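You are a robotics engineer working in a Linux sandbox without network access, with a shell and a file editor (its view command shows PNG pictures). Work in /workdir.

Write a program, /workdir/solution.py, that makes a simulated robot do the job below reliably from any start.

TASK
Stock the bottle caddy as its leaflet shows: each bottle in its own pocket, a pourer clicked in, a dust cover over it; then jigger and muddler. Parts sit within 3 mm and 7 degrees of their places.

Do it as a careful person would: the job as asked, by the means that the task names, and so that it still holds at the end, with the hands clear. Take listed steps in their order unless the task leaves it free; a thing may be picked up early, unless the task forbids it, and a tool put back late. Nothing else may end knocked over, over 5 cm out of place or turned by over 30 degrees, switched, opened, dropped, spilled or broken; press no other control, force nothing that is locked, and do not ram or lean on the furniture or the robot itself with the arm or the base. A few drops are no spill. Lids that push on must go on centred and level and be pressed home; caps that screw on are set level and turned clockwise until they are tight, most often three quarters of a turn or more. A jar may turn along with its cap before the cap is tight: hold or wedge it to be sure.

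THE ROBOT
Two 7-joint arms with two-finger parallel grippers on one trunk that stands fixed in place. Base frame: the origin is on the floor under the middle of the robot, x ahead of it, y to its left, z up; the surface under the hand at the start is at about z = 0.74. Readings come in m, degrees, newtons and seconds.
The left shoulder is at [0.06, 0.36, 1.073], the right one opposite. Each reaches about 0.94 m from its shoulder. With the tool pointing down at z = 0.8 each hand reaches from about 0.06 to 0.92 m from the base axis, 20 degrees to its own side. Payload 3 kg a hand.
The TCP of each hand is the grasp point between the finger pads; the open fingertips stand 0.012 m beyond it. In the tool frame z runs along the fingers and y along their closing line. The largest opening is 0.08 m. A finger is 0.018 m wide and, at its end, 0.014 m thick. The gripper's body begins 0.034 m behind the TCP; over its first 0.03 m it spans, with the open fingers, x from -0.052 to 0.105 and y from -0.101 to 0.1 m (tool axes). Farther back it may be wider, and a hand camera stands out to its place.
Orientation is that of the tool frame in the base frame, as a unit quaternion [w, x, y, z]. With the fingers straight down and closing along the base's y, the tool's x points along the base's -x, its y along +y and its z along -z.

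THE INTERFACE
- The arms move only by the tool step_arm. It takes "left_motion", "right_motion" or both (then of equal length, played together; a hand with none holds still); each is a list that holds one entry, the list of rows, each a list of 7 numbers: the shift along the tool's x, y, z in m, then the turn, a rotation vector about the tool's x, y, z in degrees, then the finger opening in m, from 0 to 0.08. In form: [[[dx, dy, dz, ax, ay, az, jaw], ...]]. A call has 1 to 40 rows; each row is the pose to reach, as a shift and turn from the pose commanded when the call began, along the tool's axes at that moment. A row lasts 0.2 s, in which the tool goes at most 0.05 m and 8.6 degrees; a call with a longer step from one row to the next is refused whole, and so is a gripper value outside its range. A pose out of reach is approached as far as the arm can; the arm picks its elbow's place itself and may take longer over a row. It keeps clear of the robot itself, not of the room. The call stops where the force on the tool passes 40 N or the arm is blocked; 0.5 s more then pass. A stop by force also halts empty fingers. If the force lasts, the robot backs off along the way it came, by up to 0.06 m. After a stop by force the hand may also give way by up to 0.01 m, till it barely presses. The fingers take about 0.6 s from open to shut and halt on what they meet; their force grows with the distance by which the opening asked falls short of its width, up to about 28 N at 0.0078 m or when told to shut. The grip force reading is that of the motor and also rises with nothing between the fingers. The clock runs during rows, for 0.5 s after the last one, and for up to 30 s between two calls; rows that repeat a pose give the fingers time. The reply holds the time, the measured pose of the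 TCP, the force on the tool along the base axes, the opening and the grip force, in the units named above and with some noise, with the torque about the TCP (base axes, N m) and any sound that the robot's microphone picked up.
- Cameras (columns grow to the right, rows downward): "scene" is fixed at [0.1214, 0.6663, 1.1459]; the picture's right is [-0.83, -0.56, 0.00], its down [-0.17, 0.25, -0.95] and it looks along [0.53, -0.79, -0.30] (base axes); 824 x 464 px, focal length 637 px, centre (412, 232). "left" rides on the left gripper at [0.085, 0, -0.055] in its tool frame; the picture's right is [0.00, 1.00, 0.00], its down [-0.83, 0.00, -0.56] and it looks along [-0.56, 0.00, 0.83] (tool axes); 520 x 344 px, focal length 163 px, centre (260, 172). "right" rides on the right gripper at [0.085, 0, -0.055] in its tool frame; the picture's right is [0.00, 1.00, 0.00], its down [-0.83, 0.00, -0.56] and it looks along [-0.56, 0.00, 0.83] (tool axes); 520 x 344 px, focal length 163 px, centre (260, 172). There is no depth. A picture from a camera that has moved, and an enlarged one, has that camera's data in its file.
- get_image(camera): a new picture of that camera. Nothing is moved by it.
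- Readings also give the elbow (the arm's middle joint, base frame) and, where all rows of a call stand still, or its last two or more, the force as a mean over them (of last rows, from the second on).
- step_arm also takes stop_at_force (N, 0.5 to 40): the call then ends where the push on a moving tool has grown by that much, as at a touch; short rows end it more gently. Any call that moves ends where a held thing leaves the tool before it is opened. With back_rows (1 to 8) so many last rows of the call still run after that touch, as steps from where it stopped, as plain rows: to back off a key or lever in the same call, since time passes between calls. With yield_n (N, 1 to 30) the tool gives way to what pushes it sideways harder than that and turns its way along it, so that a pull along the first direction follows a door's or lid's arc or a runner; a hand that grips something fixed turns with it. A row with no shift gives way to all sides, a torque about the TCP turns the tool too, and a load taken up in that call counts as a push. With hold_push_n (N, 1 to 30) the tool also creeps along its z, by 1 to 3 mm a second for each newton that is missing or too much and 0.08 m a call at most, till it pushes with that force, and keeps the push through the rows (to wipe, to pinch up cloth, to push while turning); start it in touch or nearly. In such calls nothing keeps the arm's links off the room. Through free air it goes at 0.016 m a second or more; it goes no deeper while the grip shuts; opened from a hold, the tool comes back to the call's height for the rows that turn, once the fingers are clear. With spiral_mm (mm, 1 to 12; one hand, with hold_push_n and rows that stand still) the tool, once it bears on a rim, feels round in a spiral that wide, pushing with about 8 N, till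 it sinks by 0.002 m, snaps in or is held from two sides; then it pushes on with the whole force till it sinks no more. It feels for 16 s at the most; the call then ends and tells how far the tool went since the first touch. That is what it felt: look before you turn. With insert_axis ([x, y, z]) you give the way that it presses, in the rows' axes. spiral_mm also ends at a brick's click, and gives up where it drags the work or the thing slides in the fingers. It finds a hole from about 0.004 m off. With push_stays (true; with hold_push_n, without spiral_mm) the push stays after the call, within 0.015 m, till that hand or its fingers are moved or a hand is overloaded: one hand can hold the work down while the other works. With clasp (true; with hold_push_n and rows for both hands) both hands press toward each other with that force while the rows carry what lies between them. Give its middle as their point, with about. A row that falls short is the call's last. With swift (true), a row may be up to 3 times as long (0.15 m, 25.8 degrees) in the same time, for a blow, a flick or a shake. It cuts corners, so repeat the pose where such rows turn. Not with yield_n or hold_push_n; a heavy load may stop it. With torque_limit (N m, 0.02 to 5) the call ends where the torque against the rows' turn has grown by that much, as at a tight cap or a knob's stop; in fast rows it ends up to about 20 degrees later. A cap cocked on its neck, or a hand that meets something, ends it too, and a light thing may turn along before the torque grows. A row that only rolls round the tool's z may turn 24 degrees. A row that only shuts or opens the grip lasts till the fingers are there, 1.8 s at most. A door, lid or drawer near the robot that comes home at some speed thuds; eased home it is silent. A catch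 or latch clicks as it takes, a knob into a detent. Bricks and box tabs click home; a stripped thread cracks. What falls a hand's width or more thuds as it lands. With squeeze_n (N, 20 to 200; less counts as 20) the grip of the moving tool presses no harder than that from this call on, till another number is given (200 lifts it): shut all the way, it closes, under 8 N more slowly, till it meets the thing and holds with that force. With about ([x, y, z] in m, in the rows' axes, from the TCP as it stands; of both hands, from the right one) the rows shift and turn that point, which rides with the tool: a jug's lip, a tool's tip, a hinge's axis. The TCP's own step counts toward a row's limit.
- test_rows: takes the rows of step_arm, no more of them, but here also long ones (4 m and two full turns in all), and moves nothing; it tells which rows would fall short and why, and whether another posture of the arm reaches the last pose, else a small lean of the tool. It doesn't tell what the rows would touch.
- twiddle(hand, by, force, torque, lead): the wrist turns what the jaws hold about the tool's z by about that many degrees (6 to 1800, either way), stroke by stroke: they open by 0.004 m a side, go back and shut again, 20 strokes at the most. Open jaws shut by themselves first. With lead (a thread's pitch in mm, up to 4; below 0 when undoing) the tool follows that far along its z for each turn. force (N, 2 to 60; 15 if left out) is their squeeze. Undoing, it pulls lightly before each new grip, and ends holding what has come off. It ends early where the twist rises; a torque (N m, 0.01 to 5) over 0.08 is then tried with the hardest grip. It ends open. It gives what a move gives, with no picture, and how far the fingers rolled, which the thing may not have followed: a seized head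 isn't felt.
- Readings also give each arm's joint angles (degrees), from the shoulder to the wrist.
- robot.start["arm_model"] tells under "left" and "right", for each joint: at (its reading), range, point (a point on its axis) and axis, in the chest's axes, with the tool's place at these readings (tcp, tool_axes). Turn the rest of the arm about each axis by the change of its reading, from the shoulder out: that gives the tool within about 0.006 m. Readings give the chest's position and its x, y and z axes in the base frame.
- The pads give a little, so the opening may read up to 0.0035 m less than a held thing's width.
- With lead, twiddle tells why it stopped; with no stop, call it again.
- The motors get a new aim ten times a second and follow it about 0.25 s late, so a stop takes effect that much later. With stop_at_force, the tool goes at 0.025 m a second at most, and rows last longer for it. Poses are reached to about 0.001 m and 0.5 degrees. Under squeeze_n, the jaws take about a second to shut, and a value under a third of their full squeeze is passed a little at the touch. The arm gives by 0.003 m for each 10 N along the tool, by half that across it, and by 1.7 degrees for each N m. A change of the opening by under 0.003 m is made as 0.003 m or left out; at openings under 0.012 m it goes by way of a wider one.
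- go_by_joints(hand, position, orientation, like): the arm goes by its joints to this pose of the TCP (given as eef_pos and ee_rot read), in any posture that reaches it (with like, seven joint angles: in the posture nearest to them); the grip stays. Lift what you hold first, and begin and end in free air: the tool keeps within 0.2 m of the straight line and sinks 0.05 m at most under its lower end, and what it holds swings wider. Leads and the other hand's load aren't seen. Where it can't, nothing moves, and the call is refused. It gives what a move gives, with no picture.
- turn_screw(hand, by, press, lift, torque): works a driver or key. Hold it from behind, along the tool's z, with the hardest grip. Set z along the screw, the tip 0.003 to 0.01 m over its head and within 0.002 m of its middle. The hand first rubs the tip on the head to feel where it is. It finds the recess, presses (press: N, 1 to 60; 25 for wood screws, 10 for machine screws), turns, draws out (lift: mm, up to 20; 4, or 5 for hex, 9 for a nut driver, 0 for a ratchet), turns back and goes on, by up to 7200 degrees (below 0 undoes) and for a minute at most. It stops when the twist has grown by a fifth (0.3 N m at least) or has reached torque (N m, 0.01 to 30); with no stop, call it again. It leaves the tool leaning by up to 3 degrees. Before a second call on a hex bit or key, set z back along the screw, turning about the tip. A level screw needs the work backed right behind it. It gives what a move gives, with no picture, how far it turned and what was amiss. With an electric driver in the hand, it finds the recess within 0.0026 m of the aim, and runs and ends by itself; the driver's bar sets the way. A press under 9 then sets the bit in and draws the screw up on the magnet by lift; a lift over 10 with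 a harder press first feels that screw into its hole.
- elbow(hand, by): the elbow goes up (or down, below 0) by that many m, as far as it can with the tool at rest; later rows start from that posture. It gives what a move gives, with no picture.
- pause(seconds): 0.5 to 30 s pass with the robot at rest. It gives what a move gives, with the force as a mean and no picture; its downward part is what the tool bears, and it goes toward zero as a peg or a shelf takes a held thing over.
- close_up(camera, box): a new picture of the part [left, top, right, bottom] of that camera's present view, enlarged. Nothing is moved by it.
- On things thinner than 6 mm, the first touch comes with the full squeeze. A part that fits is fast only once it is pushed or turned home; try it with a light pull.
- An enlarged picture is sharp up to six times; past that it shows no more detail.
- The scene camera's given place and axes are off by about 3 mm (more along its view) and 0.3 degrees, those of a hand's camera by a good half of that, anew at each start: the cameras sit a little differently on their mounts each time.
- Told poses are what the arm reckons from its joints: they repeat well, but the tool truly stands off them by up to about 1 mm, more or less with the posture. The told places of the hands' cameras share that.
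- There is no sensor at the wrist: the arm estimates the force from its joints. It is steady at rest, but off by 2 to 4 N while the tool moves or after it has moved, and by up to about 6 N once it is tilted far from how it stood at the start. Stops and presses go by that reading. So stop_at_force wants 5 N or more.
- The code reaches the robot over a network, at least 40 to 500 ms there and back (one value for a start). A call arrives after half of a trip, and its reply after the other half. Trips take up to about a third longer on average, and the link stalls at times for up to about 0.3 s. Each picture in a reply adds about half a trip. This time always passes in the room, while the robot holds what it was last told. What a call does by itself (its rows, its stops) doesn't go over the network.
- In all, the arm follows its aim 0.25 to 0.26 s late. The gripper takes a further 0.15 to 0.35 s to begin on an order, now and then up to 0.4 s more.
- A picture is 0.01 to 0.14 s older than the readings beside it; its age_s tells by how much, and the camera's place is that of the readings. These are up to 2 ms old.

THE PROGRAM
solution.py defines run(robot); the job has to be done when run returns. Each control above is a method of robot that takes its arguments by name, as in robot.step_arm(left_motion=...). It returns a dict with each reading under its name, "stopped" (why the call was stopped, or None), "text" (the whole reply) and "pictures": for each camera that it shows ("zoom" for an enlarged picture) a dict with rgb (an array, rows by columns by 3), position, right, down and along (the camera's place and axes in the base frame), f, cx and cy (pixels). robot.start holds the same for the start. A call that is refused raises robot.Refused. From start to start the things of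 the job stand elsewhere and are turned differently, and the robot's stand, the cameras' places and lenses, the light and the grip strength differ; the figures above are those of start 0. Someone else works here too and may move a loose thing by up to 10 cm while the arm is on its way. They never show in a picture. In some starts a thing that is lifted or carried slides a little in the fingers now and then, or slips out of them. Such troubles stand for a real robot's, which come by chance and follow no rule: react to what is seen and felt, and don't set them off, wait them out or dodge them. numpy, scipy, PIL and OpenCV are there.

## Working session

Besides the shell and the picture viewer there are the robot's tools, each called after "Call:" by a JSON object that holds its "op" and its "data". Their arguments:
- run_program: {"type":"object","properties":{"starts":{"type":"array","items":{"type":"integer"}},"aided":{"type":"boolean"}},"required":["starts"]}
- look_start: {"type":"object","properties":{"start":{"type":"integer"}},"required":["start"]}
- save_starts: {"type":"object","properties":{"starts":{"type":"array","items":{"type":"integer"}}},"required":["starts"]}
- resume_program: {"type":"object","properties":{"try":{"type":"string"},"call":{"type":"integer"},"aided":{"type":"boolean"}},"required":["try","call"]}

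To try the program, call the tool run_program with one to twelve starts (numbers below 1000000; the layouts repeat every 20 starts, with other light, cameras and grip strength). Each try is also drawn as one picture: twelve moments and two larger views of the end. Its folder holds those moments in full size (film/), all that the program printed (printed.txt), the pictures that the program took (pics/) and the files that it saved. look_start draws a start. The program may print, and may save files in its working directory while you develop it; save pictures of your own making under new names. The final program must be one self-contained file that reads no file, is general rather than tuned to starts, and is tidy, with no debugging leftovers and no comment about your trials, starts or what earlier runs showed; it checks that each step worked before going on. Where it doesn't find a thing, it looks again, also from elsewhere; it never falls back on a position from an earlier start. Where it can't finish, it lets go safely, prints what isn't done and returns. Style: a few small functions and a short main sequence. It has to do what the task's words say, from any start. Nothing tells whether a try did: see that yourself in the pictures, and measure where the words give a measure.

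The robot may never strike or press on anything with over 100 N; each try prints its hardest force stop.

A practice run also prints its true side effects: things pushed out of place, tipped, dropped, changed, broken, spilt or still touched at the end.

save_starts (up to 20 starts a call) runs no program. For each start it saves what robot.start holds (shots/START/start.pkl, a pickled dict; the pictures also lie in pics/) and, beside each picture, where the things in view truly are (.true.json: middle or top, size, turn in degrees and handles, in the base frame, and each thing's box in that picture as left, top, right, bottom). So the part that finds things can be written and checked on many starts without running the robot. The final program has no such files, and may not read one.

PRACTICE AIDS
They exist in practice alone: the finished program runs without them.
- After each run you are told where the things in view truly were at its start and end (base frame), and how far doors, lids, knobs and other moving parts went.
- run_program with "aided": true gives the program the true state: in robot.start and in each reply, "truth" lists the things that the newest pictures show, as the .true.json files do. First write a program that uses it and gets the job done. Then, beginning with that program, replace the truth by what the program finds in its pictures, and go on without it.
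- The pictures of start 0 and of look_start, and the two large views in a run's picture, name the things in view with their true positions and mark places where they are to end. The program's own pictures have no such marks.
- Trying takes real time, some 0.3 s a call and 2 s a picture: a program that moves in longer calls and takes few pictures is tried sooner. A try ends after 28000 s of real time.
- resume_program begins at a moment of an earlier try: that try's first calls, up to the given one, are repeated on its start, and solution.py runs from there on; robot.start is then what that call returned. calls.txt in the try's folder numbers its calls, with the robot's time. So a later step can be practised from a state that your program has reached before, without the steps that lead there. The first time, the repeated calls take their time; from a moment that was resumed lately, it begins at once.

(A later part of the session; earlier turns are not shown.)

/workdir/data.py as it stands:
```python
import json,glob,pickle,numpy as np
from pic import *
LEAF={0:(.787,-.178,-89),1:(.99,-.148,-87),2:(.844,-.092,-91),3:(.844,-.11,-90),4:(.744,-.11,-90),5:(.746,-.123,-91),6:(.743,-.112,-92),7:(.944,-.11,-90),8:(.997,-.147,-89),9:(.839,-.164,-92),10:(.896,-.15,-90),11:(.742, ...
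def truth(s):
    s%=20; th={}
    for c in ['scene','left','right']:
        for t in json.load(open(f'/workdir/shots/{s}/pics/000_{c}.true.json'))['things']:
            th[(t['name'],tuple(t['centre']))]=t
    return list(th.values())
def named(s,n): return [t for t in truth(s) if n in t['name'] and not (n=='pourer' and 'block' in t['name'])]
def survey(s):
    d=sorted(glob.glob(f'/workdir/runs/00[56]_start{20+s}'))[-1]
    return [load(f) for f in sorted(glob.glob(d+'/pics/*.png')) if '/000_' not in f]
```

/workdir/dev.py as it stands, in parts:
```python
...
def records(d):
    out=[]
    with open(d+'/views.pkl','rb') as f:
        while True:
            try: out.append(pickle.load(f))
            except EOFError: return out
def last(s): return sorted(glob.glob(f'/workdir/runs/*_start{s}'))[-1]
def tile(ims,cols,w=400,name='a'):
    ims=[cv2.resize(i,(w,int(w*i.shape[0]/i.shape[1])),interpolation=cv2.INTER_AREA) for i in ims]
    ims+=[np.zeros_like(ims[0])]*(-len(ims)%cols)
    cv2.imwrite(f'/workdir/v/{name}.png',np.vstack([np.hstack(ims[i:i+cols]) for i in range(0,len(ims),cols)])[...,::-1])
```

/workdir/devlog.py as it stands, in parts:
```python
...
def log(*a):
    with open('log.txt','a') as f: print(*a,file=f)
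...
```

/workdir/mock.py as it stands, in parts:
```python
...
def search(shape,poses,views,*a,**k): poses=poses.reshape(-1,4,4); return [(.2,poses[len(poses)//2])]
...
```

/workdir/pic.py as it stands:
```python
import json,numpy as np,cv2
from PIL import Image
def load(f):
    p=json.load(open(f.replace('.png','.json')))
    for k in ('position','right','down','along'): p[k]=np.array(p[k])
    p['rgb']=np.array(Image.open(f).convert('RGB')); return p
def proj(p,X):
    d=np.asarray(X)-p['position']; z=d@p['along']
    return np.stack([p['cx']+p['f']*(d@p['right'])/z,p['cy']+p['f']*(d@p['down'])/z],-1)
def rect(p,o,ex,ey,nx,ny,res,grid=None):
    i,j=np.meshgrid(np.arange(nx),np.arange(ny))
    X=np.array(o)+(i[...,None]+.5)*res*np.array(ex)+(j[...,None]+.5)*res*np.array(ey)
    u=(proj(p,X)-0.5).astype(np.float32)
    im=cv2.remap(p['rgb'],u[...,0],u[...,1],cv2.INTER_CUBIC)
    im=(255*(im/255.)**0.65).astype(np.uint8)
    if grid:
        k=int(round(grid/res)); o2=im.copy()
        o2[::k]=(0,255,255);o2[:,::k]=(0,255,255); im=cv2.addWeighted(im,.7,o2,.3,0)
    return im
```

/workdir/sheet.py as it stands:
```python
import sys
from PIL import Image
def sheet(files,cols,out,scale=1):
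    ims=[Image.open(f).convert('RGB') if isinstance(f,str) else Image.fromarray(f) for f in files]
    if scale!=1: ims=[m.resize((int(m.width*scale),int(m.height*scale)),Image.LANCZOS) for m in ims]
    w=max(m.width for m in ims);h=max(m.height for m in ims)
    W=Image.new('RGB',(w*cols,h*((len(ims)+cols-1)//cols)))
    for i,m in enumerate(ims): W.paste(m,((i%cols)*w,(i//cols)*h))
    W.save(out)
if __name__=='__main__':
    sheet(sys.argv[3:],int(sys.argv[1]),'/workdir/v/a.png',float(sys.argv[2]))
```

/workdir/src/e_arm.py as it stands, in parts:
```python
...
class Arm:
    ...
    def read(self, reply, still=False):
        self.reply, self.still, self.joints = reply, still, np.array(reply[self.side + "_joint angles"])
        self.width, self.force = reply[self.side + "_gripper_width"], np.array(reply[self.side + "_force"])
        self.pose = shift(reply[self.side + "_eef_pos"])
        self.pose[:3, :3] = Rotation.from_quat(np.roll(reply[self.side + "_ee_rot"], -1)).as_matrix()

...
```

Call:
{"op": "run_program", "data": {"starts": [101,106,107,108,114,119], "aided": true}}

```text
start 101: the program ran to its end; ended at 2227 s after 1112 calls; force stops 0; side effects: none; picture: runs/022_start101/film.png
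truly, at the start (base frame, m): bottle caddy middle [0.792, -0.16, 0.765], turned -90.0 degrees; white rum bottle middle [0.925, 0.165, 0.82], turned -104.0 degrees; dust cover middle [0.662, -0.06, 0.77], turned 165.0 degrees; cacao liqueur bottle middle [0.724, 0.059, 0.82], turned -50.0 degrees; dust cover middle [0.677, -0.147, 0.77], turned 56.0 degrees; banana liqueur bottle middle [0.595, 0.128, 0.82], turned -84.0 degrees; dust cover middle [0.627, -0.413, 0.77], turned 4.0 degrees; blue curacao bottle middle [0.62, 0.054, 0.82], turned 180.0 degrees; dust cover middle [0.598, -0.16, 0.77], turned -88.0 degrees; brass jigger middle [0.611, -0.326, 0.777], turned 26.0 degrees; beech muddler middle [0.851, -0.435, 0.817], turned -88.0 degrees; pourer middle [0.872, -0.529, 0.752], turned 85.0 degrees; pourer middle [0.664, -0.501, 0.752], turned -56.0 degrees; pourer middle [0.942, -0.412, 0.752], turned -158.0 degrees; pourer middle [0.684, -0.289, 0.752], turned -109.0 degrees; red nozzle middle [0.64, 0.51, 0.751], turned -90.0 degrees
truly, at the end (base frame, m): bottle caddy middle [0.792, -0.16, 0.765], turned -90.0 degrees; white rum bottle middle [0.83, -0.049, 0.836], turned -105.0 degrees; dust cover middle [0.83, -0.271, 0.946], turned 180.0 degrees; cacao liqueur bottle middle [0.83, -0.123, 0.836], turned -35.0 degrees; dust cover middle [0.831, -0.197, 0.946], turned 71.0 degrees; banana liqueur bottle middle [0.831, -0.197, 0.836], turned 6.0 degrees; dust cover middle [0.831, -0.05, 0.946], turned -12.0 degrees; blue curacao bottle middle [0.831, -0.271, 0.836], turned -120.0 degrees; dust cover middle [0.83, -0.124, 0.946], turned -58.0 degrees; brass jigger middle [0.748, -0.085, 0.793], turned -18.0 degrees; beech muddler middle [0.747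, -0.234, 0.824], turned -88.0 degrees; pourer middle [0.831, -0.197, 0.931], turned -90.0 degrees; pourer middle [0.83, -0.049, 0.931], turned -89.0 degrees; pourer middle [0.83, -0.123, 0.931], turned -89.0 degrees

start 106: the program ran to its end; ended at 1254 s after 816 calls; force stops 0; side effects: none; picture: runs/022_start106/film.png
truly, at the start (base frame, m): bottle caddy middle [0.522, -0.101, 0.765], turned -93.0 degrees; white rum bottle middle [0.54, 0.168, 0.82], turned 58.0 degrees; dust cover middle [0.388, -0.18, 0.77], turned -13.0 degrees; cacao liqueur bottle middle [0.457, 0.17, 0.82], turned 62.0 degrees; dust cover middle [0.391, -0.241, 0.77], turned -110.0 degrees; banana liqueur bottle middle [0.39, 0.007, 0.82], turned 8.0 degrees; dust cover middle [0.395, -0.087, 0.77], turned -90.0 degrees; blue curacao bottle middle [0.375, 0.206, 0.82], turned 145.0 degrees; dust cover middle [0.349, -0.472, 0.77], turned 33.0 degrees; brass jigger middle [0.643, 0.18, 0.777], turned -135.0 degrees; beech muddler middle [0.595, -0.365, 0.817], turned -90.0 degrees; pourer middle [0.427, -0.411, 0.752], turned 85.0 degrees; pourer middle [0.565, -0.289, 0.752], turned -175.0 degrees; pourer middle [0.324, -0.416, 0.752], turned -22.0 degrees; pourer middle [0.61, -0.461, 0.752], turned 42.0 degrees; cream charger middle [0.53, 0.33, 0.782], turned -90.0 degrees
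truly, at the end (base frame, m): bottle caddy middle [0.522, -0.101, 0.765], turned -93.0 degrees; white rum bottle middle [0.566, 0.008, 0.836], turned 55.0 degrees; dust cover middle [0.558, -0.141, 0.946], turned -29.0 degrees; cacao liqueur bottle middle [0.562, -0.067, 0.836], turned 120.0 degrees; dust cover middle [0.554, -0.215, 0.946], turned -95.0 degrees; banana liqueur bottle middle [0.558, -0.14, 0.836], turned 65.0 degrees; dust cover middle [0.567, 0.008, 0.946], turned -135.0 degrees; blue curacao bottle middle [0.554, -0.215, 0.836], turned -158.0 degrees; dust cover middle [0.562, -0.067, 0.946], turned 79.0 degrees; brass jigger middle [0.482, -0.024, 0.793], turned -148.0 degrees; beech muddler middle [0.472, -0.172, 0.824], turned -79.0 degrees; pourer middle [0.562, -0.067, 0.931], turned -94.0 degrees; pourer middle [0.558, -0.14, 0.931], turned -94.0 degrees; pourer middle [0.566, 0.008, 0.931], turned -94.0 degrees; charger sleeve middle [0.4, 0.42, 0.77], turned -90.0 degrees; white nozzle middle [0.39, 0.495, 0.751], turned -90.0 degrees

start 107: the program ran to its end; ended at 405 s after 318 calls; force stops 0; side effects: bc curacao is still touched; picture: runs/022_start107/film.png
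truly, at the start (base frame, m): bottle caddy middle [0.745, -0.096, 0.765], turned -87.0 degrees; white rum bottle middle [0.771, 0.13, 0.82], turned 67.0 degrees; dust cover middle [0.622, -0.034, 0.77], turned 75.0 degrees; cacao liqueur bottle middle [0.587, -0.102, 0.82], turned -65.0 degrees; dust cover middle [0.615, -0.468, 0.77], turned -98.0 degrees; banana liqueur bottle middle [0.585, 0.071, 0.82], turned 58.0 degrees; dust cover middle [0.519, -0.345, 0.77], turned 27.0 degrees; blue curacao bottle middle [0.871, 0.237, 0.82], turned -4.0 degrees; dust cover middle [0.513, -0.276, 0.77], turned -33.0 degrees; brass jigger middle [0.602, -0.267, 0.777], turned 142.0 degrees; beech muddler middle [0.759, -0.372, 0.817], turned -88.0 degrees; pourer middle [0.823, -0.485, 0.753], turned -61.0 degrees; pourer middle [0.872, -0.371, 0.752], turned -148.0 degrees; pourer middle [0.529, -0.464, 0.752], turned -71.0 degrees; pourer middle [0.765, -0.479, 0.753], turned 123.0 degrees; pourer drying block middle [0.699, -0.374, 0.76], turned -88.0 degrees
truly, at the end (base frame, m): bottle caddy middle [0.745, -0.096, 0.765], turned -87.0 degrees; white rum bottle middle [0.777, 0.016, 0.836], turned 70.0 degrees; dust cover middle [0.622, -0.034, 0.77], turned 75.0 degrees; cacao liqueur bottle middle [0.781, -0.059, 0.836], turned -4.0 degrees; dust cover middle [0.615, -0.468, 0.77], turned -98.0 degrees; banana liqueur bottle middle [0.785, -0.132, 0.836], turned 1.0 degrees; dust cover middle [0.519, -0.345, 0.77], turned 27.0 degrees; blue curacao bottle middle [0.842, 0.232, 0.829], turned -10.0 degrees; dust cover middle [0.513, -0.276, 0.77], turned -33.0 degrees; brass jigger middle [0.602, -0.267, 0.777], turned 142.0 degrees; beech muddler middle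 [0.759, -0.372, 0.817], turned -88.0 degrees; pourer middle [0.823, -0.485, 0.753], turned -61.0 degrees; pourer middle [0.872, -0.371, 0.752], turned -148.0 degrees; pourer middle [0.529, -0.464, 0.752], turned -71.0 degrees; pourer middle [0.765, -0.479, 0.753], turned 123.0 degrees; valve pin middle [0.778, 0.33, 0.76], turned -90.0 degrees

start 108: the program ran to its end; ended at 733 s after 448 calls; force stops 1, the hardest at 40 N; side effects: bc cacao is still touched; picture: runs/022_start108/film.png
truly, at the start (base frame, m): bottle caddy middle [0.803, -0.162, 0.765], turned -89.0 degrees; white rum bottle middle [0.968, 0.2, 0.82], turned -168.0 degrees; dust cover middle [0.67, -0.026, 0.77], turned 104.0 degrees; cacao liqueur bottle middle [0.709, 0.193, 0.82], turned -52.0 degrees; dust cover middle [0.639, -0.392, 0.77], turned -2.0 degrees; banana liqueur bottle middle [0.661, -0.138, 0.82], turned 10.0 degrees; dust cover middle [0.656, -0.511, 0.77], turned 76.0 degrees; blue curacao bottle middle [0.726, 0.054, 0.82], turned -152.0 degrees; dust cover middle [0.932, -0.444, 0.77], turned -141.0 degrees; brass jigger middle [0.607, 0.111, 0.777], turned -164.0 degrees; beech muddler middle [0.825, -0.41, 0.817], turned -97.0 degrees; pourer middle [0.625, -0.228, 0.752], turned 92.0 degrees; pourer middle [0.657, -0.483, 0.752], turned -95.0 degrees; pourer middle [0.836, -0.366, 0.762], turned -149.0 degrees; pourer middle [0.808, -0.513, 0.752], turned 66.0 degrees; cream charger middle [0.66, 0.28, 0.782], turned -90.0 degrees
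truly, at the end (base frame, m): bottle caddy middle [0.803, -0.162, 0.765], turned -89.0 degrees; white rum bottle middle [0.968, 0.2, 0.82], turned -168.0 degrees; dust cover middle [0.67, -0.026, 0.77], turned 104.0 degrees; cacao liqueur bottle middle [0.709, 0.193, 0.82], turned -52.0 degrees; dust cover middle [0.639, -0.392, 0.77], turned -2.0 degrees; banana liqueur bottle middle [0.661, -0.138, 0.82], turned 10.0 degrees; dust cover middle [0.656, -0.511, 0.77], turned 76.0 degrees; blue curacao bottle middle [0.726, 0.054, 0.82], turned -152.0 degrees; dust cover middle [0.932, -0.444, 0.77], turned -141.0 degrees; brass jigger middle [0.607, 0.111, 0.777], turned -164.0 degrees; beech muddler middle [0.825, -0.41, 0.817], turned -97.0 degrees; pourer middle [0.625, -0.228, 0.752], turned 92.0 degrees; pourer middle [0.657, -0.483, 0.752], turned -95.0 degrees; pourer middle [0.836, -0.366, 0.762], turned -149.0 degrees; pourer middle [0.808, -0.513, 0.752], turned 66.0 degrees; cream charger middle [0.78, 0.28, 0.782], turned -90.0 degrees

start 114: the program ran to its end; ended at 1027 s after 699 calls; force stops 0; side effects: none; picture: runs/022_start114/film.png
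truly, at the start (base frame, m): bottle caddy middle [0.492, -0.26, 0.765], turned -90.0 degrees; white rum bottle middle [0.504, 0.056, 0.82], turned -60.0 degrees; dust cover middle [0.325, -0.209, 0.77], turned 120.0 degrees; cacao liqueur bottle middle [0.365, -0.052, 0.82], turned -16.0 degrees; dust cover middle [0.363, -0.144, 0.77], turned -22.0 degrees; banana liqueur bottle middle [0.67, 0.02, 0.82], turned 101.0 degrees; dust cover middle [0.36, -0.367, 0.77], turned -50.0 degrees; blue curacao bottle middle [0.342, 0.096, 0.82], turned -162.0 degrees; dust cover middle [0.37, -0.269, 0.77], turned -95.0 degrees; brass jigger middle [0.45, -0.034, 0.777], turned 146.0 degrees; beech muddler middle [0.597, -0.555, 0.817], turned -88.0 degrees; pourer middle [0.552, -0.449, 0.753], turned -102.0 degrees; pourer middle [0.394, -0.621, 0.752], turned -112.0 degrees; pourer middle [0.657, -0.582, 0.752], turned 124.0 degrees; pourer middle [0.57, -0.645, 0.752], turned 38.0 degrees; pourer drying block middle [0.537, -0.556, 0.76], turned -88.0 degrees
truly, at the end (base frame, m): bottle caddy middle [0.492, -0.26, 0.765], turned -90.0 degrees; white rum bottle middle [0.531, -0.15, 0.836], turned -61.0 degrees; dust cover middle [0.531, -0.223, 0.946], turned 0.0 degrees; cacao liqueur bottle middle [0.531, -0.223, 0.836], turned -137.0 degrees; dust cover middle [0.53, -0.15, 0.946], turned 9.0 degrees; banana liqueur bottle middle [0.53, -0.297, 0.836], turned -35.0 degrees; dust cover middle [0.53, -0.371, 0.946], turned -50.0 degrees; blue curacao bottle middle [0.531, -0.371, 0.836], turned 143.0 degrees; dust cover middle [0.531, -0.297, 0.946], turned 25.0 degrees; brass jigger middle [0.448, -0.186, 0.793], turned 144.0 degrees; beech muddler middle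 [0.447, -0.334, 0.824], turned -88.0 degrees; pourer middle [0.531, -0.223, 0.931], turned -90.0 degrees; pourer middle [0.531, -0.15, 0.931], turned -91.0 degrees; red nozzle middle [0.34, 0.41, 0.751], turned -90.0 degrees; neck seal middle [0.34, 0.625, 0.745], turned -90.0 degrees; white nozzle middle [0.34, 0.345, 0.751], turned -90.0 degrees

start 119: the program ran to its end; ended at 1286 s after 772 calls; force stops 0; side effects: none; picture: runs/022_start119/film.png
truly, at the start (base frame, m): bottle caddy middle [0.539, -0.077, 0.765], turned -89.0 degrees; white rum bottle middle [0.563, 0.236, 0.82], turned 29.0 degrees; dust cover middle [0.396, -0.199, 0.77], turned 47.0 degrees; cacao liqueur bottle middle [0.379, 0.137, 0.82], turned -7.0 degrees; dust cover middle [0.446, 0.13, 0.77], turned 16.0 degrees; banana liqueur bottle middle [0.582, 0.15, 0.82], turned -1.0 degrees; dust cover middle [0.718, -0.396, 0.77], turned 58.0 degrees; blue curacao bottle middle [0.408, -0.031, 0.82], turned -156.0 degrees; dust cover middle [0.331, -0.198, 0.77], turned 132.0 degrees; brass jigger middle [0.371, -0.135, 0.777], turned 89.0 degrees; beech muddler middle [0.566, -0.337, 0.817], turned -102.0 degrees; pourer middle [0.32, -0.328, 0.752], turned -62.0 degrees; pourer middle [0.575, -0.254, 0.752], turned 78.0 degrees; pourer middle [0.528, -0.442, 0.753], turned 78.0 degrees; pourer middle [0.413, -0.495, 0.752], turned -107.0 degrees; pourer drying block middle [0.507, -0.324, 0.76], turned -102.0 degrees
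truly, at the end (base frame, m): bottle caddy middle [0.539, -0.077, 0.765], turned -89.0 degrees; white rum bottle middle [0.577, 0.034, 0.836], turned 135.0 degrees; dust cover middle [0.632, -0.126, 0.756], turned -179.0 degrees; cacao liqueur bottle middle [0.577, -0.04, 0.836], turned 52.0 degrees; dust cover middle [0.577, 0.034, 0.946], turned 180.0 degrees; banana liqueur bottle middle [0.578, -0.114, 0.836], turned 30.0 degrees; dust cover middle [0.577, -0.04, 0.946], turned 120.0 degrees; blue curacao bottle middle [0.578, -0.188, 0.836], turned 83.0 degrees; dust cover middle [0.578, -0.115, 0.946], turned -32.0 degrees; brass jigger middle [0.371, -0.135, 0.777], turned 89.0 degrees; beech muddler middle [0.566, -0.337, 0.817], turned -102.0 degrees; pourer middle [0.578, -0.188, 0.931], turned -90.0 degrees; charger sleeve middle [0.4, 0.42, 0.77], turned -90.0 degrees; white nozzle middle [0.39, 0.495, 0.751], turned -90.0 degrees; red nozzle middle [0.39, 0.56, 0.751], turned -90.0 degrees; cream charger middle [0.41, 0.33, 0.782], turned -90.0 degrees
```

```bash
cd /workdir; python3 sum.py 22 | cut -c1-330
```

```text
106: ruR0 caR0 baR0 cuR0 (pouw29)R0
     MOVED 185 pourer [ 0.613 -0.461 0.753] by 3 tilt 90 poL47,r0,r0* (pouw39+)R30
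     MOVED 290 pourer [0.371 0.124 0.753] by 9 tilt 90
     MOVED 291 pourer [0.39 0.104 0.753] by 28 tilt 90
     spot 0.04 e[-19.2 35.3 -0.4] tilt89.0/90 yaw59/135 poR45,r0,r0* (pouw39+)R7
     MOVED 386 pourer [0.359 0.136 0.753] by 2 tilt 90
     MOVED 387 pourer [0.331 0.163 0.753] by 35 tilt 90
     spot 0.04 e[26.2 -20.9 -0.5] tilt90.4/90 yaw-120/-44
     MOVED 390 pourer [0.333 0.162 0.753] by 2 tilt 90 poR45,r0,r0* (covw32)R60
     REFUSED 480 go_by_joints it found no way there; nothing moved (array([ 42., 6., 1., 127., -42., 90., -37.]), array([ 83., 19., -9., 111., -56., 80., -50.]))
     trouble 480 Refused('it found no way there; nothing moved')
     spout 0.09 e[-7.2 -73.6 -2.1] tilt0.0/0 yaw55/-94 (covw32)R45
     MOVED 576 dust cover [0.36 0.132 0.77 ] by 222 tilt 0 (pouw25)R30 poR45,r0,r0* coL0 coR0 coL0 coL0 jiL0 muR0
     END calls 816 clock 1253.9 real 1328
119: ruL0 caR0 baR0 cuL0 (pouw39)R15
     MOVED 192 pourer [ 0.529 -0.443 0.752] by 2 tilt 90 poL31,r0,r0* (pouw39)R45 poR46
     MOVED 308 pourer [ 0.361 -0.011 0.752] by 2 tilt 90
     load 0.19 e[2.3 -1.2 1.5] tilt6.6/2 yaw150/-39 slid [ 0.8 -0.1 -1.2] [ 0.2 -6.6 -0. ],r0,r0* (pouw32)R45
     MOVED 378 pourer [ 0.414 -0.498 0.754] by 4 tilt 82 poR45,r0,r0* (pouw39++)R15
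     MOVED 474 pourer [0.345 0.008 0.753] by 18 tilt 90
     MOVED 475 pourer [0.344 0.01 0.753] by 2 tilt 90
     spot 0.04 e[22.3 -8.2 -0.3] tilt89.4/90 yaw43/-45 poR45,r0,r0,r0,r0* coR0 coR0
     load 0.40 e[-0.6 0.7 0.1] tilt0.6/1 slid [0.6 0.1 4.1] [ 0.3 -0.2 -0. ] coL0 coL15
     MOVED 671 dust cover [ 0.338 -0.221 0.77 ] by 24 tilt 0
     spot 0.04 e[45.4 22.7 -0.3] tilt0.0/0 coL15
     load 0.22 e[0.3 -0.8 30.2] tilt1.3/1 slid [-1.2 -0.2 -3.9] [-0. -1.4 0. ]
     lower 31.2 F [-2. 0. 1.] stop
     load 0.23 e[0.9 -1.4 35.1] tilt2.5/1 slid [-1.2 -0.3 -5.7] [ 0.1 -2.9 -0. ]
     lower 36.4 F [-0. -1. 2.] stop
     load 0.26 e[1.0 -1.6 39.0] tilt6.4/0 slid [-1.3 -0.2 -3.8] [ 0. 6.1 -0. ]
     lower 39.6 F [-1. -1. 1.] stop
     trouble 719 Trouble('the cover does not go into its place')
     ! 723 go_by_joints stopped (left hand): the held thing left the tool; the commanded pose is now the measured one heard: thud
     MOVED 723 dust cover [ 0.631 -0.128 0.758] by 196 tilt 88
     trouble 723 Trouble('the left arm was stopped on its way: stopped (left hand): the held thing left the tool; the commanded pose is now the measured one')
     MOVED 724 dust cover [ 0.632 -0.126 0.756] by 3 tilt 90
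     trouble 732 Trouble('no way to have a close look')
     trouble 742 Trouble('no way to have a close look')
     trouble 752 Trouble('no way to have a close look')
     trouble 762 Trouble('no way to have a close look')
     trouble 772 Trouble('no way to have a close look')
     EXC File "solution.py", line 1440, in run try: _run(SPY) File "solution.py", line 1363, in run stock(bench, kind, seat) File "solution.py", line 1352, in stock raise Trouble(f"gave up on the {kind}") <run_path>.Trouble: gave up on the cover
     END calls 772 clock 1286.0 real 1355
114: (pouw25++)R21 ruR0 caL0 baR0 cuR0 poR30,r0,r0* poR29,r0,r0* (pouw29)R15
     MOVED 350 beech muddler [ 0.595 -0.554 0.817] by 2 tilt 0
     MOVED 350 pourer [ 0.657 -0.585 0.753] by 3 tilt 91
     MOVED 350 pourer drying block [ 0.535 -0.556 0.76 ] by 2 tilt 0 poR48,r0,r0* (pouw39++)R7 poR17,r0,r0* coL0
     MOVED 541 dust cover [ 0.323 -0.309 0.77 ] by 62 tilt 0
     spot 0.04 e[-34.9 58.6 -0.3] tilt0.0/0 coL0 coL0 coL15 coR30 jiL0 muR0
     END calls 699 clock 1026.5 real 1044
108: ruL60
     ! 88 step_arm stopped in row 2 (left hand): the arm was blocked (forearm on something outside); the commanded pose is now the measured one
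     trouble 88 Trouble('the left arm was stopped on its way: stopped in row 2 (left hand): the arm was blocked (forearm on something outside); the commanded pose is now the measured one')
     spot 0.07 e[-130.4 -253.9 16.0] tilt0.1/0 ruL60
     ! 159 step_arm stopped in row 2 (left hand): the force on the tool passed its limit at 40 N (the readings are from after the stop); the commanded pose is now the mea
     trouble 159 Trouble('the left arm was stopped on its way: stopped in row 2 (left hand): the force on the tool passed its limit at 40 N (the readings are from after the stop); the commanded pose is now the measure
     spot 0.06 e[-129.1 -254.3 15.5] tilt0.5/0 ruL60
     ! 231 step_arm stopped in row 2 (left hand): the arm was blocked (forearm on something outside); the commanded pose is now the measured one
     trouble 231 Trouble('the left arm was stopped on its way: stopped in row 2 (left hand): the arm was blocked (forearm on something outside); the commanded pose is now the measured one')
     spot 0.07 e[-129.9 -253.0 15.8] tilt0.2/0 ruL60
     ! 302 step_arm stopped in row 2 (left hand): the arm was blocked (forearm on something outside); the commanded pose is now the measured one
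     trouble 302 Trouble('the left arm was stopped on its way: stopped in row 2 (left hand): the arm was blocked (forearm on something outside); the commanded pose is now the measured one')
     spot 0.08 e[-130.7 -253.9 15.9] tilt0.3/0 ruL60
     ! 373 step_arm stopped in row 2 (left hand): the arm was blocked; the commanded pose is now the measured one
     trouble 373 Trouble('the left arm was stopped on its way: stopped in row 2 (left hand): the arm was blocked; the commanded pose is now the measured one')
     ! 376 step_arm stopped in row 2 (left hand): the arm was blocked; the commanded pose is now the measured one
     trouble 376 Trouble('the left arm was stopped on its way: stopped in row 2 (left hand): the arm was blocked; the commanded pose is now the measured one')
     spot 0.08 e[-130.3 -254.3 15.6] tilt0.2/0 ruL60
     ! 448 step_arm stopped in row 2 (left hand): the arm was blocked; the commanded pose is now the measured one
     trouble 448 Trouble('the left arm was stopped on its way: stopped in row 2 (left hand): the arm was blocked; the commanded pose is now the measured one')
     EXC File "solution.py", line 1440, in run try: _run(SPY) File "solution.py", line 1363, in run stock(bench, kind, seat) File "solution.py", line 1352, in stock raise Trouble(f"gave up on the {kind}") <run_path>.Trouble: gave up on the rum
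     END calls 448 clock 733.3 real 845
107: ruL15 caR15 baR0 cuL60
     MOVED 163 blue curacao bottle [0.873 0.237 0.822] by 3 tilt 2
     load 0.15 e[2.3 -1.1 0.3] tilt3.1/2 slid [ 1.5 0.2 -0.9] [-0.1 3.3 -0.1]
     lower 32.4 F [-0. -2. 0.] stop
     load 0.21 e[2.3 -1.0 0.3] tilt0.7/6 slid [-0.2 0. -0.3] [ 0. -0.4 0. ]
     lower 32.2 F [-3. -1. -2.] stop
     load 0.18 e[2.7 0.3 -0.3] tilt0.3/6 slid [-0.4 -0.3 -0.2] [-0.1 -0.3 -0. ]
     lower 32.4 F [-3. -1. -1.] stop
     trouble 191 Trouble('the curacao does not go into its place')
     load 0.21 e[19.0 4.3 13.6] tilt15.7/7 slid [ 7.7 0.3 -5.4] [-0.1 15.7 -0. ]
     lower 9.8 F [-4. -3. -3.] stop
     load 0.19 e[22.0 5.1 7.9] tilt0.7/23 slid [ 0.8 0.7 -0.5] [-0.3 0.5 -0.1]
     lower 10.0 F [-3. -4. -4.] stop
     load 0.20 e[23.4 6.2 6.2] tilt0.9/24 slid [-0.7 0.1 0.5] [0. 0.9 0.1]
     lower 8.5 F [-2. -2. -3.] stop
     trouble 214 Trouble('the curacao does not go into its place')
     load 0.20 e[23.5 5.7 6.3] tilt0.2/25 slid [ 0.2 0. -0.6] [0.1 0.1 0. ]
     lower 8.7 F [-3. -3. -2.] stop
     load 0.20 e[24.7 5.8 6.0] tilt0.1/25 slid [ 0.4 -0.1 0. ] [ 0. -0. 0.]
     lower 8.0 F [-0. -3. -4.] stop
     load 0.18 e[24.3 5.7 7.4] tilt0.6/26 slid [ 1. -0. -1.] [-0.2 -0.4 -0.3]
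     lower 9.7 F [-2. -4. -6.] stop
     trouble 234 Trouble('the curacao does not go into its place')
     load 0.19 e[25.8 5.9 7.0] tilt0.3/27 slid [-0.1 -0.1 -0. ] [-0.1 0.3 -0.1]
     lower 8.6 F [-3. -4. -5.] stop
     load 0.19 e[26.4 6.4 5.2] tilt0.5/27 slid [-0.8 -0.2 0.6] [0.1 0.6 0. ]
     lower 7.1 F [-2. -2. -1.] stop
     load 0.18 e[26.6 6.1 5.7] tilt0.1/28 slid [ 0.1 -0.1 -0.2] [ 0.2 -0.1 -0.1]
     lower 7.5 F [-1. -4. -3.] stop
     trouble 255 Trouble('the curacao does not go into its place')
     load 0.17 e[27.3 6.9 5.4] tilt0.2/28 slid [-0.6 -0.2 0.4] [0.1 0.1 0.1]
     lower 6.8 F [-1. -3. -5.] stop
     load 0.17 e[26.9 5.9 5.4] tilt0.1/29 slid [ 0.1 -0.2 -0.8] [ 0.1 -0.1 -0.1]
     lower 7.3 F [-1. -4. -4.] stop
     load 0.18 e[27.7 6.7 7.4] tilt0.8/29 slid [ 1.3 -0.3 -1.1] [-0.2 -0.6 -0.4]
     lower 8.8 F [-2. -4. -4.] stop
     trouble 274 Trouble('the curacao does not go into its place')
     load 0.18 e[27.9 6.8 7.1] tilt0.3/29 slid [-0.2 -0.3 0.1] [-0. 0.1 -0.1]
     lower 8.4 F [-2. -3. -3.] stop
     load 0.17 e[28.5 6.5 6.0] tilt0.8/29 slid [-0.7 -0. 0.6] [-0. 0.6 -0. ]
     lower 6.9 F [-1. -3. -3.] stop
     load 0.21 e[27.9 7.0 4.8] tilt2.5/30 slid [0.4 0.1 1.7] [ 0. -2.8 0. ]
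     lower 8.2 F [-1. -2. -4.] stop
     trouble 296 Trouble('the curacao does not go into its place')
     load 0.20 e[28.2 6.7 5.4] tilt0.7/28 slid [ 0.5 -0. 1.1] [ 0. -0.6 0.1]
     lower 7.6 F [-2. -2. -4.] stop
     load 0.23 e[28.4 5.9 5.1] tilt0.5/28 slid [0.1 0. 0.2] [-0. -0.4 0. ]
     lower 7.5 F [-0. -3. -4.] stop
     load 0.23 e[28.3 6.9 5.9] tilt0.4/27 slid [ 0. -0.2 -0. ] [0. 0.1 0.1]
     lower 7.6 F [-2. -3. -4.] stop
     trouble 318 Trouble('the curacao does not go into its place')
     EXC File "solution.py", line 1440, in run try: _run(SPY) File "solution.py", line 1363, in run stock(bench, kind, seat) File "solution.py", line 1352, in stock raise Trouble(f"gave up on the {kind}") <run_path>.Trouble: gave up on the curacao
     END calls 318 clock 404.5 real 559
101: ruL45 caR15 baR15 cuR0 poR30,r30,r30* poR30
     MOVED 265 brass jigger [ 0.618 -0.252 0.777] by 74 tilt 0
     MOVED 270 brass jigger [ 0.616 -0.252 0.778] by 2 tilt 0
     lower 36.3 F [-1. -0. 3.] stop
     trouble 273 Lost('the fingers missed')
     spout 0.08 e[-0.6 -74.7 3.0] tilt0.0/0 yaw-13/-89 (pouw39)R15 poR46
     load 0.24 e[3.4 1.5 0.5] tilt2.0/2 yaw30/-152 slid [-1. -0.2 0.7] [ 0.1 2. -0. ],r15,r30* (mudw22)R15
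     MOVED 455 beech muddler [0.63 0.082 0.808] by 562 tilt 0 (pouw25++)R15
     spot 0.28 e[-0.5 -1.2 -1.0] tilt95.0/90 yaw-90/-1 poR20
     spot 0.21 e[-0.5 -0.9 -1.7] tilt95.2/90 yaw-91/-1
     MOVED 489 pourer [ 0.652 -0.336 0.752] by 2 tilt 90
     load 0.33 e[1.7 1.2 0.5] tilt0.5/5 yaw45/-129 slid [-0.6 -0.1 0.5] [-0.3 0.1 0.4],r15,r15*
     trouble 559 Lost('no way to take the pourer')
     spout 0.05 e[-3.6 -72.5 -1.0] tilt0.0/0 yaw-91/-90 (pouw30++)R30
     lower 4.8 F [-2. 2. 7.]
     trouble 635 Lost('the fingers missed')
     spout 0.04 e[-3.1 -72.1 -0.7] tilt0.0/0 yaw-97/-90
     trouble 700 Lost('no pourer is to be seen')
     spout 0.05 e[-3.9 -72.8 -0.9] tilt0.0/0 yaw-92/-90 (pouw30++)R30
     lower 4.7 F [-3. 2. 7.]
     trouble 777 Lost('the fingers missed')
     spout 0.05 e[-3.4 -72.8 -1.2] tilt0.0/0 yaw-32/-90 (pouw30++)R26
     MOVED 855 pourer [ 0.95 -0.422 0.753] by 13 tilt 90
     MOVED 865 dust cover [ 0.629 -0.413 0.771] by 2 tilt 2
     lower 17.3 F [-1. 2. 6.] stop
     MOVED 867 pourer [ 0.625 -0.31 0.753] by 17 tilt 90
     spot 0.06 e[17.6 -18.8 -0.5] tilt90.0/90 yaw76/-20 (jigw42)L15
     MOVED 895 brass jigger [0.771 0.111 0.777] by 394 tilt 0 poR30
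     MOVED 907 pourer [ 0.627 -0.311 0.752] by 2 tilt 90,r0,r0* coR30 coR15 coR15 coR15 jiL15 muR0
     END calls 1112 clock 2226.9 real 2013
```

```bash
cd /workdir; tail -32 runs/022_start119/log.txt | head -20 | cut -c1-150; grep -h -A4 "STOCK \(rum\|cacao\|banana\|curacao\)" runs/022_start10[17]/log.txt | grep -o "tilt[0-9]*$\|closed.*" | paste - - | tr '\n' ';'; python3 - <<'E'
exec(open('dev.py').read())
R=records(last(119)); held=[r for r in R if .028<r['width']<.034]
ims=[cv2.imdecode(r['png'],1) for r in (held[-12:][i] for i in (0,2,4,6,8))]
R=records(last(107)); held=[r for r in R if .02<r['width']<.032 and r['side']=='left']
ims+=[cv2.imdecode(held[i]['png'],1) for i in (0,2,4,9)]
tile([(255*(i/255)**.7).astype(np.uint8) for i in ims],3,420)
E
```

```text
    recaddy 0.27 e[0.5 -1.5 -0.0] tilt0.0/0
    lower 36.4 F [-0. -1.  2.] stop
    load 0.26 e[1.0 -1.6 39.0] tilt6.4/0 slid [-1.3 -0.2 -3.8] [ 0.   6.1 -0. ]
    recaddy 0.26 e[0.6 -1.4 -0.0] tilt0.0/0
    lower 39.6 F [-1. -1.  1.] stop
trouble 719 Trouble('the cover does not go into its place')
  ! 723 go_by_joints stopped (left hand): the held thing left the tool; the commanded pose is now the measured one heard: thud
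  MOVED 723 dust cover [ 0.631 -0.128  0.758] by 196 tilt 88
trouble 723 Trouble('the left arm was stopped on its way: stopped (left hand): the held thing left the tool; the commanded pose is now the measured on
  MOVED 724 dust cover [ 0.632 -0.126  0.756] by 3 tilt 90
  see caddy 0.23 [ 0.538 -0.078]
  see leaflet 0.35 [ 0.644 -0.105]
  see other leaflet 0.49 [0.648 0.605]
trouble 732 Trouble('no way to have a close look')
  see caddy 0.23 [ 0.538 -0.078]
  see leaflet 0.32 [ 0.644 -0.105]
  see other leaflet 0.47 [0.648 0.605]
trouble 742 Trouble('no way to have a close look')
  see caddy 0.24 [ 0.537 -0.078]
  see leaflet 0.35 [ 0.644 -0.106]
tilt45	closed 25.2/25;tilt15	closed 25.4/25;tilt15	closed 25.1/25;tilt0	closed 25.4/25;tilt15	closed 23.4/25;tilt15	closed 23.8/25;tilt0	closed 24.8/25;tilt60	closed 23.4/25;
```

View /workdir/v/a.png

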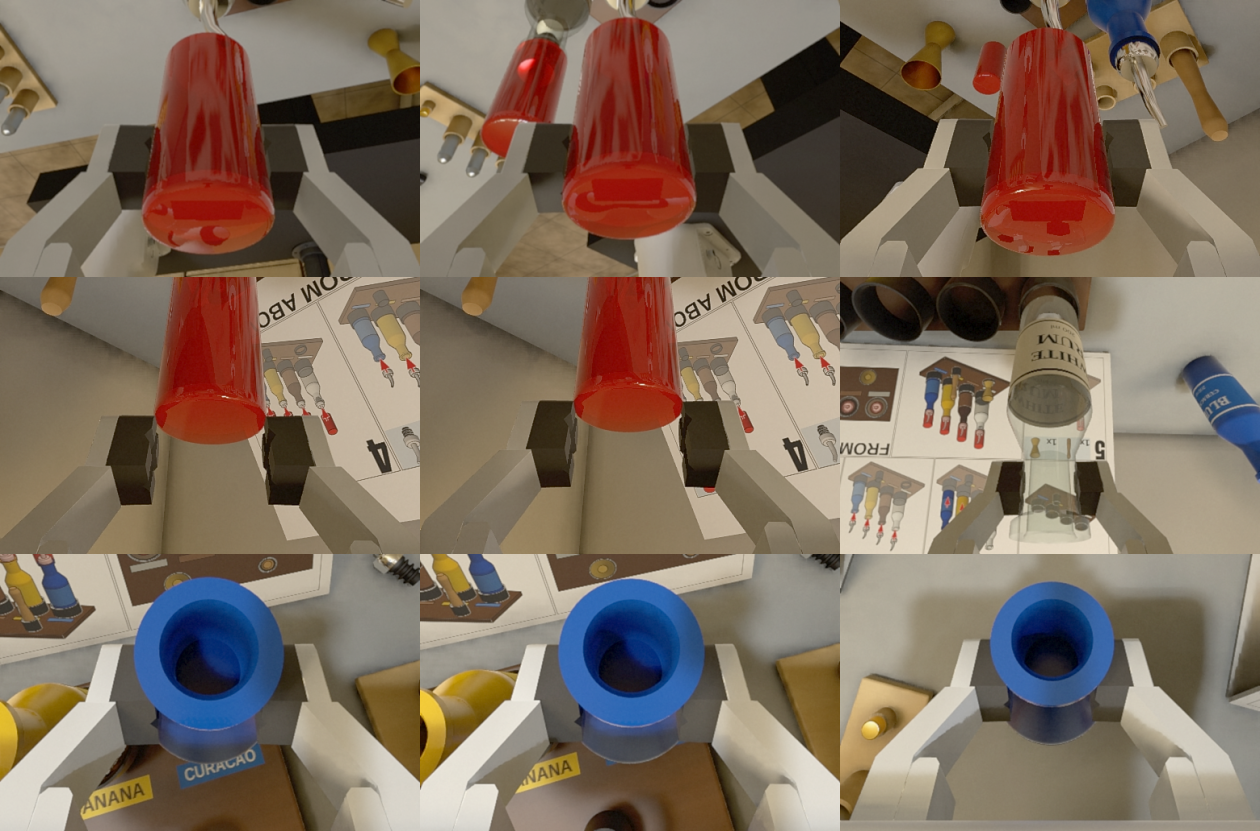

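```bash
cd /workdir; ls runs/022_start108/film; sed -n 84,89p runs/022_start108/calls.txt | cut -c1-420; python3 - <<'E'
exec(open('dev.py').read())
fs=sorted(glob.glob('runs/022_start108/film/*.png'))
tile([cv2.imread(f)[...,::-1] for f in (fs[4],fs[-1])],2,700)
E
```

```text
00_0s.png
01_23s.png
02_46s.png
03_69s.png
04_120s.png
05_155s.png
06_234s.png
07_290s.png
08_377s.png
09_479s.png
10_601s.png
11_733s.png
84 117.6 s go_by_joints
85 119.8 s go_by_joints
86 122.1 s go_by_joints
87 122.9 s step_arm
88 124.1 s step_arm
89 125.8 s pause
```

View /workdir/runs/022_start108/film.png

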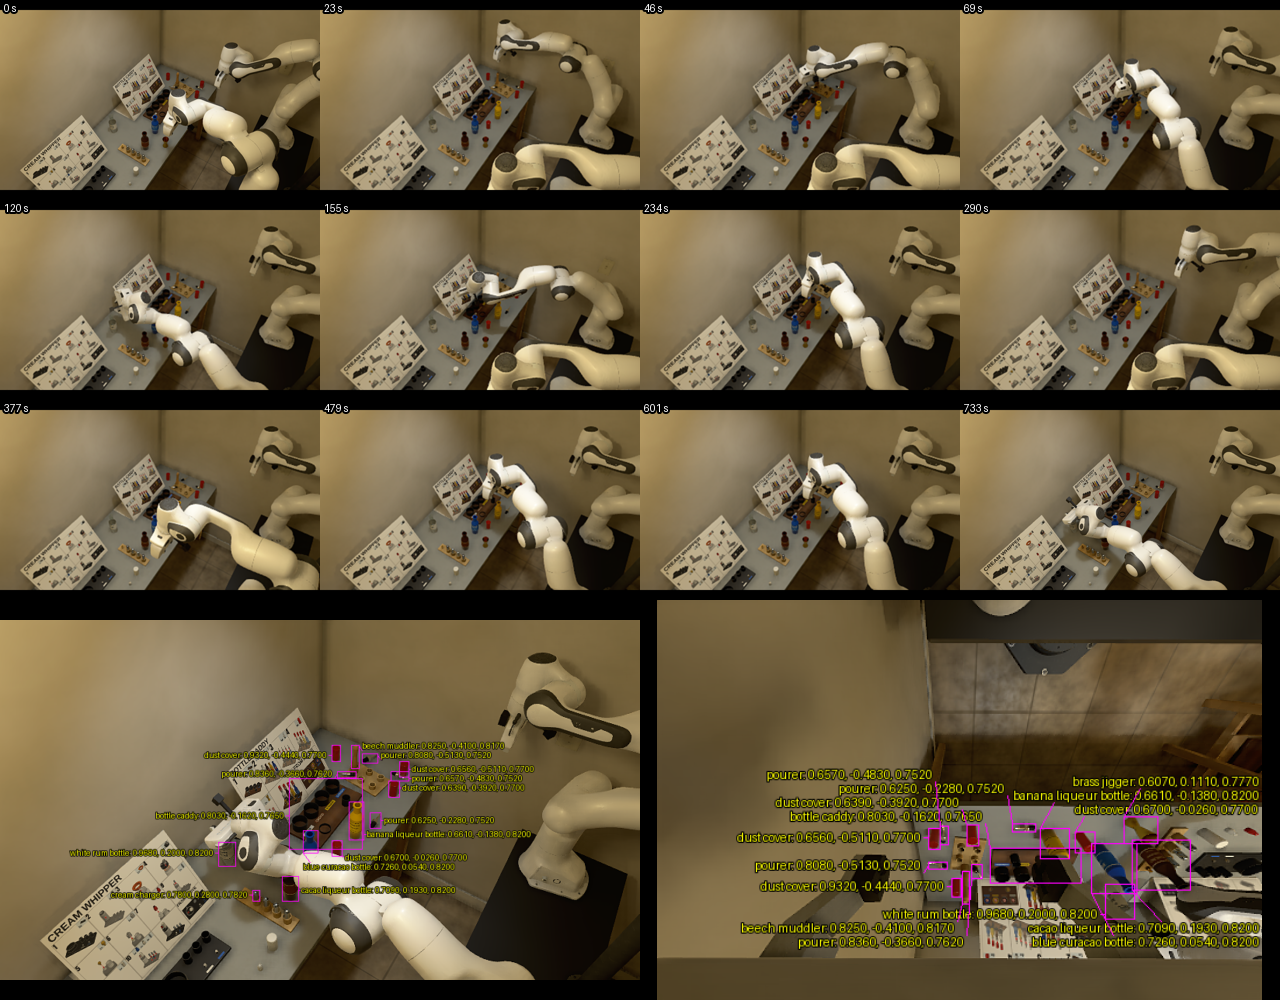

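```bash
cd /workdir; cat > loads.py <<'E'
import glob,re,sys,collections
T=collections.defaultdict(list)
for d in sorted(sum([glob.glob(f'runs/{int(n):03d}_start*') for n in sys.argv[1:]],[])):
    first=False
    for l in open(d+'/log.txt'):
        w=l.split()
        if l[0]=='#': kind,tilt,first=w[3],int(w[-1][4:]),True
        elif w and w[0]=='load' and first:
            first=False; e=re.search(r'e\[(.*?)\] tilt([\d.]+)/(\d+)',l)
            if e: T[('bottle' if kind in('rum','cacao','banana','curacao') else kind,tilt//15*15)].append('%s:%.0f/%s,%.1f'%(w[1][1:],float(e.group(2)),e.group(3),sum(float(x)**2 for x in e.group(1).split()[:2])**.5))
for k in sorted(T): print(k,' '.join(T[k][:16]))
E
python3 loads.py 21 22; grep -h "spout\|recaddy\|spot" runs/022*/log.txt | awk '{print $1, $2}' | sort | uniq -c | awk '{a[$2]=a[$2]" "substr($3,3)"x"$1} END{for(k in a) print k a[k]}'
```

```text
('bottle', 0) .29:0/0,1.6 .27:0/0,1.6 .33:0/0,1.4 .27:0/0,0.2 .29:0/0,1.1 .33:0/0,1.4 .26:0/0,1.0 .28:0/0,0.3 .30:0/0,0.2 .36:0/0,0.5 .28:0/0,0.7 .31:0/0,0.6 .36:0/0,0.6 .35:0/0,1.0 .35:0/0,0.9 .30:0/0,0.3
('bottle', 15) .29:0/0,1.8 .29:0/0,0.9 .29:0/0,1.1 .38:0/0,1.7 .36:0/0,0.7 .37:0/0,0.3 .32:0/0,0.4
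('bottle', 45) .30:0/0,1.1
('bottle', 60) .15:3/2,2.5
('cover', 0) .34:2/0,0.7 .31:1/0,0.4 .33:0/0,0.3 .30:1/0,0.9 .35:1/0,1.1 .30:0/0,0.9 .35:1/0,0.9 .41:1/0,1.0 .34:0/0,0.4 .36:1/0,0.9 .48:1/0,0.2 .35:0/0,0.8 .44:1/0,0.3 .40:1/1,0.9 .36:2/0,1.6
('cover', 15) .34:0/0,0.8 .44:1/0,0.6 .42:2/0,0.4 .44:2/0,0.9 .41:1/0,0.9 .22:1/1,0.9
('cover', 30) .35:0/0,0.4 .43:1/0,0.8 .43:1/0,0.9
('cover', 45) .46:0/0,0.4
('cover', 60) .60:1/0,1.4
('jigger', 0) .33:0/0,0.6 .33:0/0,1.7 .39:0/0,0.8 .40:0/0,0.8
('jigger', 15) .40:0/0,0.9 .34:0/1,0.1
('muddler', 0) .23:0/0,1.4 .28:0/0,0.8 .34:0/0,0.7 .31:1/1,0.8 .34:1/0,0.3
('muddler', 15) .41:1/0,0.6
('pourer', 0) .13:90/90,0.5 .10:92/90,2.1 .16:92/90,2.1 .24:94/90,2.1
('pourer', 15) .18:3/1,0.6 .20:7/0,0.9 .10:76/64,1.1 .33:0/5,2.1 .27:0/0,0.7 .31:1/3,0.8
('pourer', 30) .20:1/0,0.7 .17:1/0,0.9 .14:3/0,0.5 .23:0/0,0.8 .20:92/85,1.3 .25:3/1,0.9 .12:5/1,0.4 .24:2/1,0.8 .27:0/1,1.3 .22:1/2,1.1 .21:1/0,1.1
('pourer', 45) .12:3/2,2.1 .15:0/0,0.0 .17:0/0,1.2 .24:2/2,3.7 .17:2/2,0.4 .19:1/1,0.6 .19:2/1,1.8 .16:0/1,0.7 .19:3/3,0.6 .19:7/2,2.6 .17:3/3,0.3 .19:2/2,0.4
recaddy 18x2 20x5 21x4 22x5 23x8 24x3 25x6 26x7 27x4 28x3 29x4 30x2 31x1 32x2 33x2 36x1 40x2 42x1
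spout 04x1 05x3 08x1 09x1 21x1 22x2 23x4 24x9 25x6 26x5 27x2 28x5 29x5 30x5 31x1 32x1 33x1 34x3
spot 04x5 06x2 07x2 08x2 13x1 19x2 20x2 21x1 22x1 23x2 24x1 25x4 26x2 27x7 28x9 29x5 30x6 31x4 32x5 33x3 34x4 35x7 36x10 37x2 38x6 39x1 40x2 41x4 42x6 43x6 44x9 45x2 46x6 47x2 48x4 49x1 50x2 51x1 53x1 60x1
```

```bash
cd /workdir; grep -B2 -A22 "STOCK pourer" runs/022_start119/log.txt | tail -26 | grep -v "^--" | cut -c1-120 | tail -17; grep -h "press" runs/02[12]*/log.txt | awk '{$1="";printf "%s;", $0}' | sed 's/ F / /g; s/  */ /g' | cut -c1-1200
```

```text
    pinch right 0.0 123.9 123.9
    closed 7.8/8
    spout 0.24 e[-0.6 -0.1 1.0] tilt0.0/0 yaw-62/-90
    pinch right 0.0 -27.8 -27.8
    closed 7.8/8
    spout 0.30 e[0.3 -0.2 1.1] tilt0.0/0 yaw-120/-118
    pinch right 0.0 29.4 29.4
    closed 7.8/8
    spout 0.32 e[0.1 -0.1 1.0] tilt0.0/0 yaw-88/-88
    pinch right 0.0 -1.8 -1.8
    closed 7.8/8
  ! 580 step_arm  heard: snap
    press -6.4 F [-2.  1.  4.] stop
    spout 0.30 e[-0.1 0.2 0.8] tilt0.0/0 yaw-93/-91
#591 t966 STOCK cover [0.446 0.129] right cost0.9 w32 tilt0
    spot 0.48 e[1.1 -0.5 -0.3] tilt0.0/0
    closed 31.6/32
 -5.3 [-4. 0. 31.]; -4.1 [-3. 1. 4.] stop; -4.4 [-3. 2. 2.] stop; -5.6 [-4. -1. 29.]; -6.2 [-4. -3. 30.]; -6.0 [-1. -1. 2.] stop; -5.5 [-2. -2. 5.] stop; -4.0 [-1. 1. 2.] stop; -4.2 [-0. 0. 1.] stop; -4.6 [ 1. -2. 2.] stop; -4.4 [2. 1. 1.] stop; -2.2 [1. 1. 2.] stop; -1.6 [0. 1. 3.] stop; -2.9 [-5. 0. 30.]; -3.8 [-5. 0. 30.]; -4.8 [ 0. -2. 1.] stop; -4.8 [ 0. -1. 3.] stop; -4.7 [-1. -2. 2.] stop; -5.3 [ 1. -1. 3.] stop; -4.0 [0. 0. 1.] stop; -5.6 [ 2. -1. 2.] stop; -4.6 [0. 0. 2.] stop; -4.4 [ 0. -0. 3.] stop; -6.4 [-4. -6. 32.]; -6.5 [-2. -2. 2.] stop; -6.4 [ 0. -1. 1.] stop; -6.4 [-2. 1. 4.] stop;
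```

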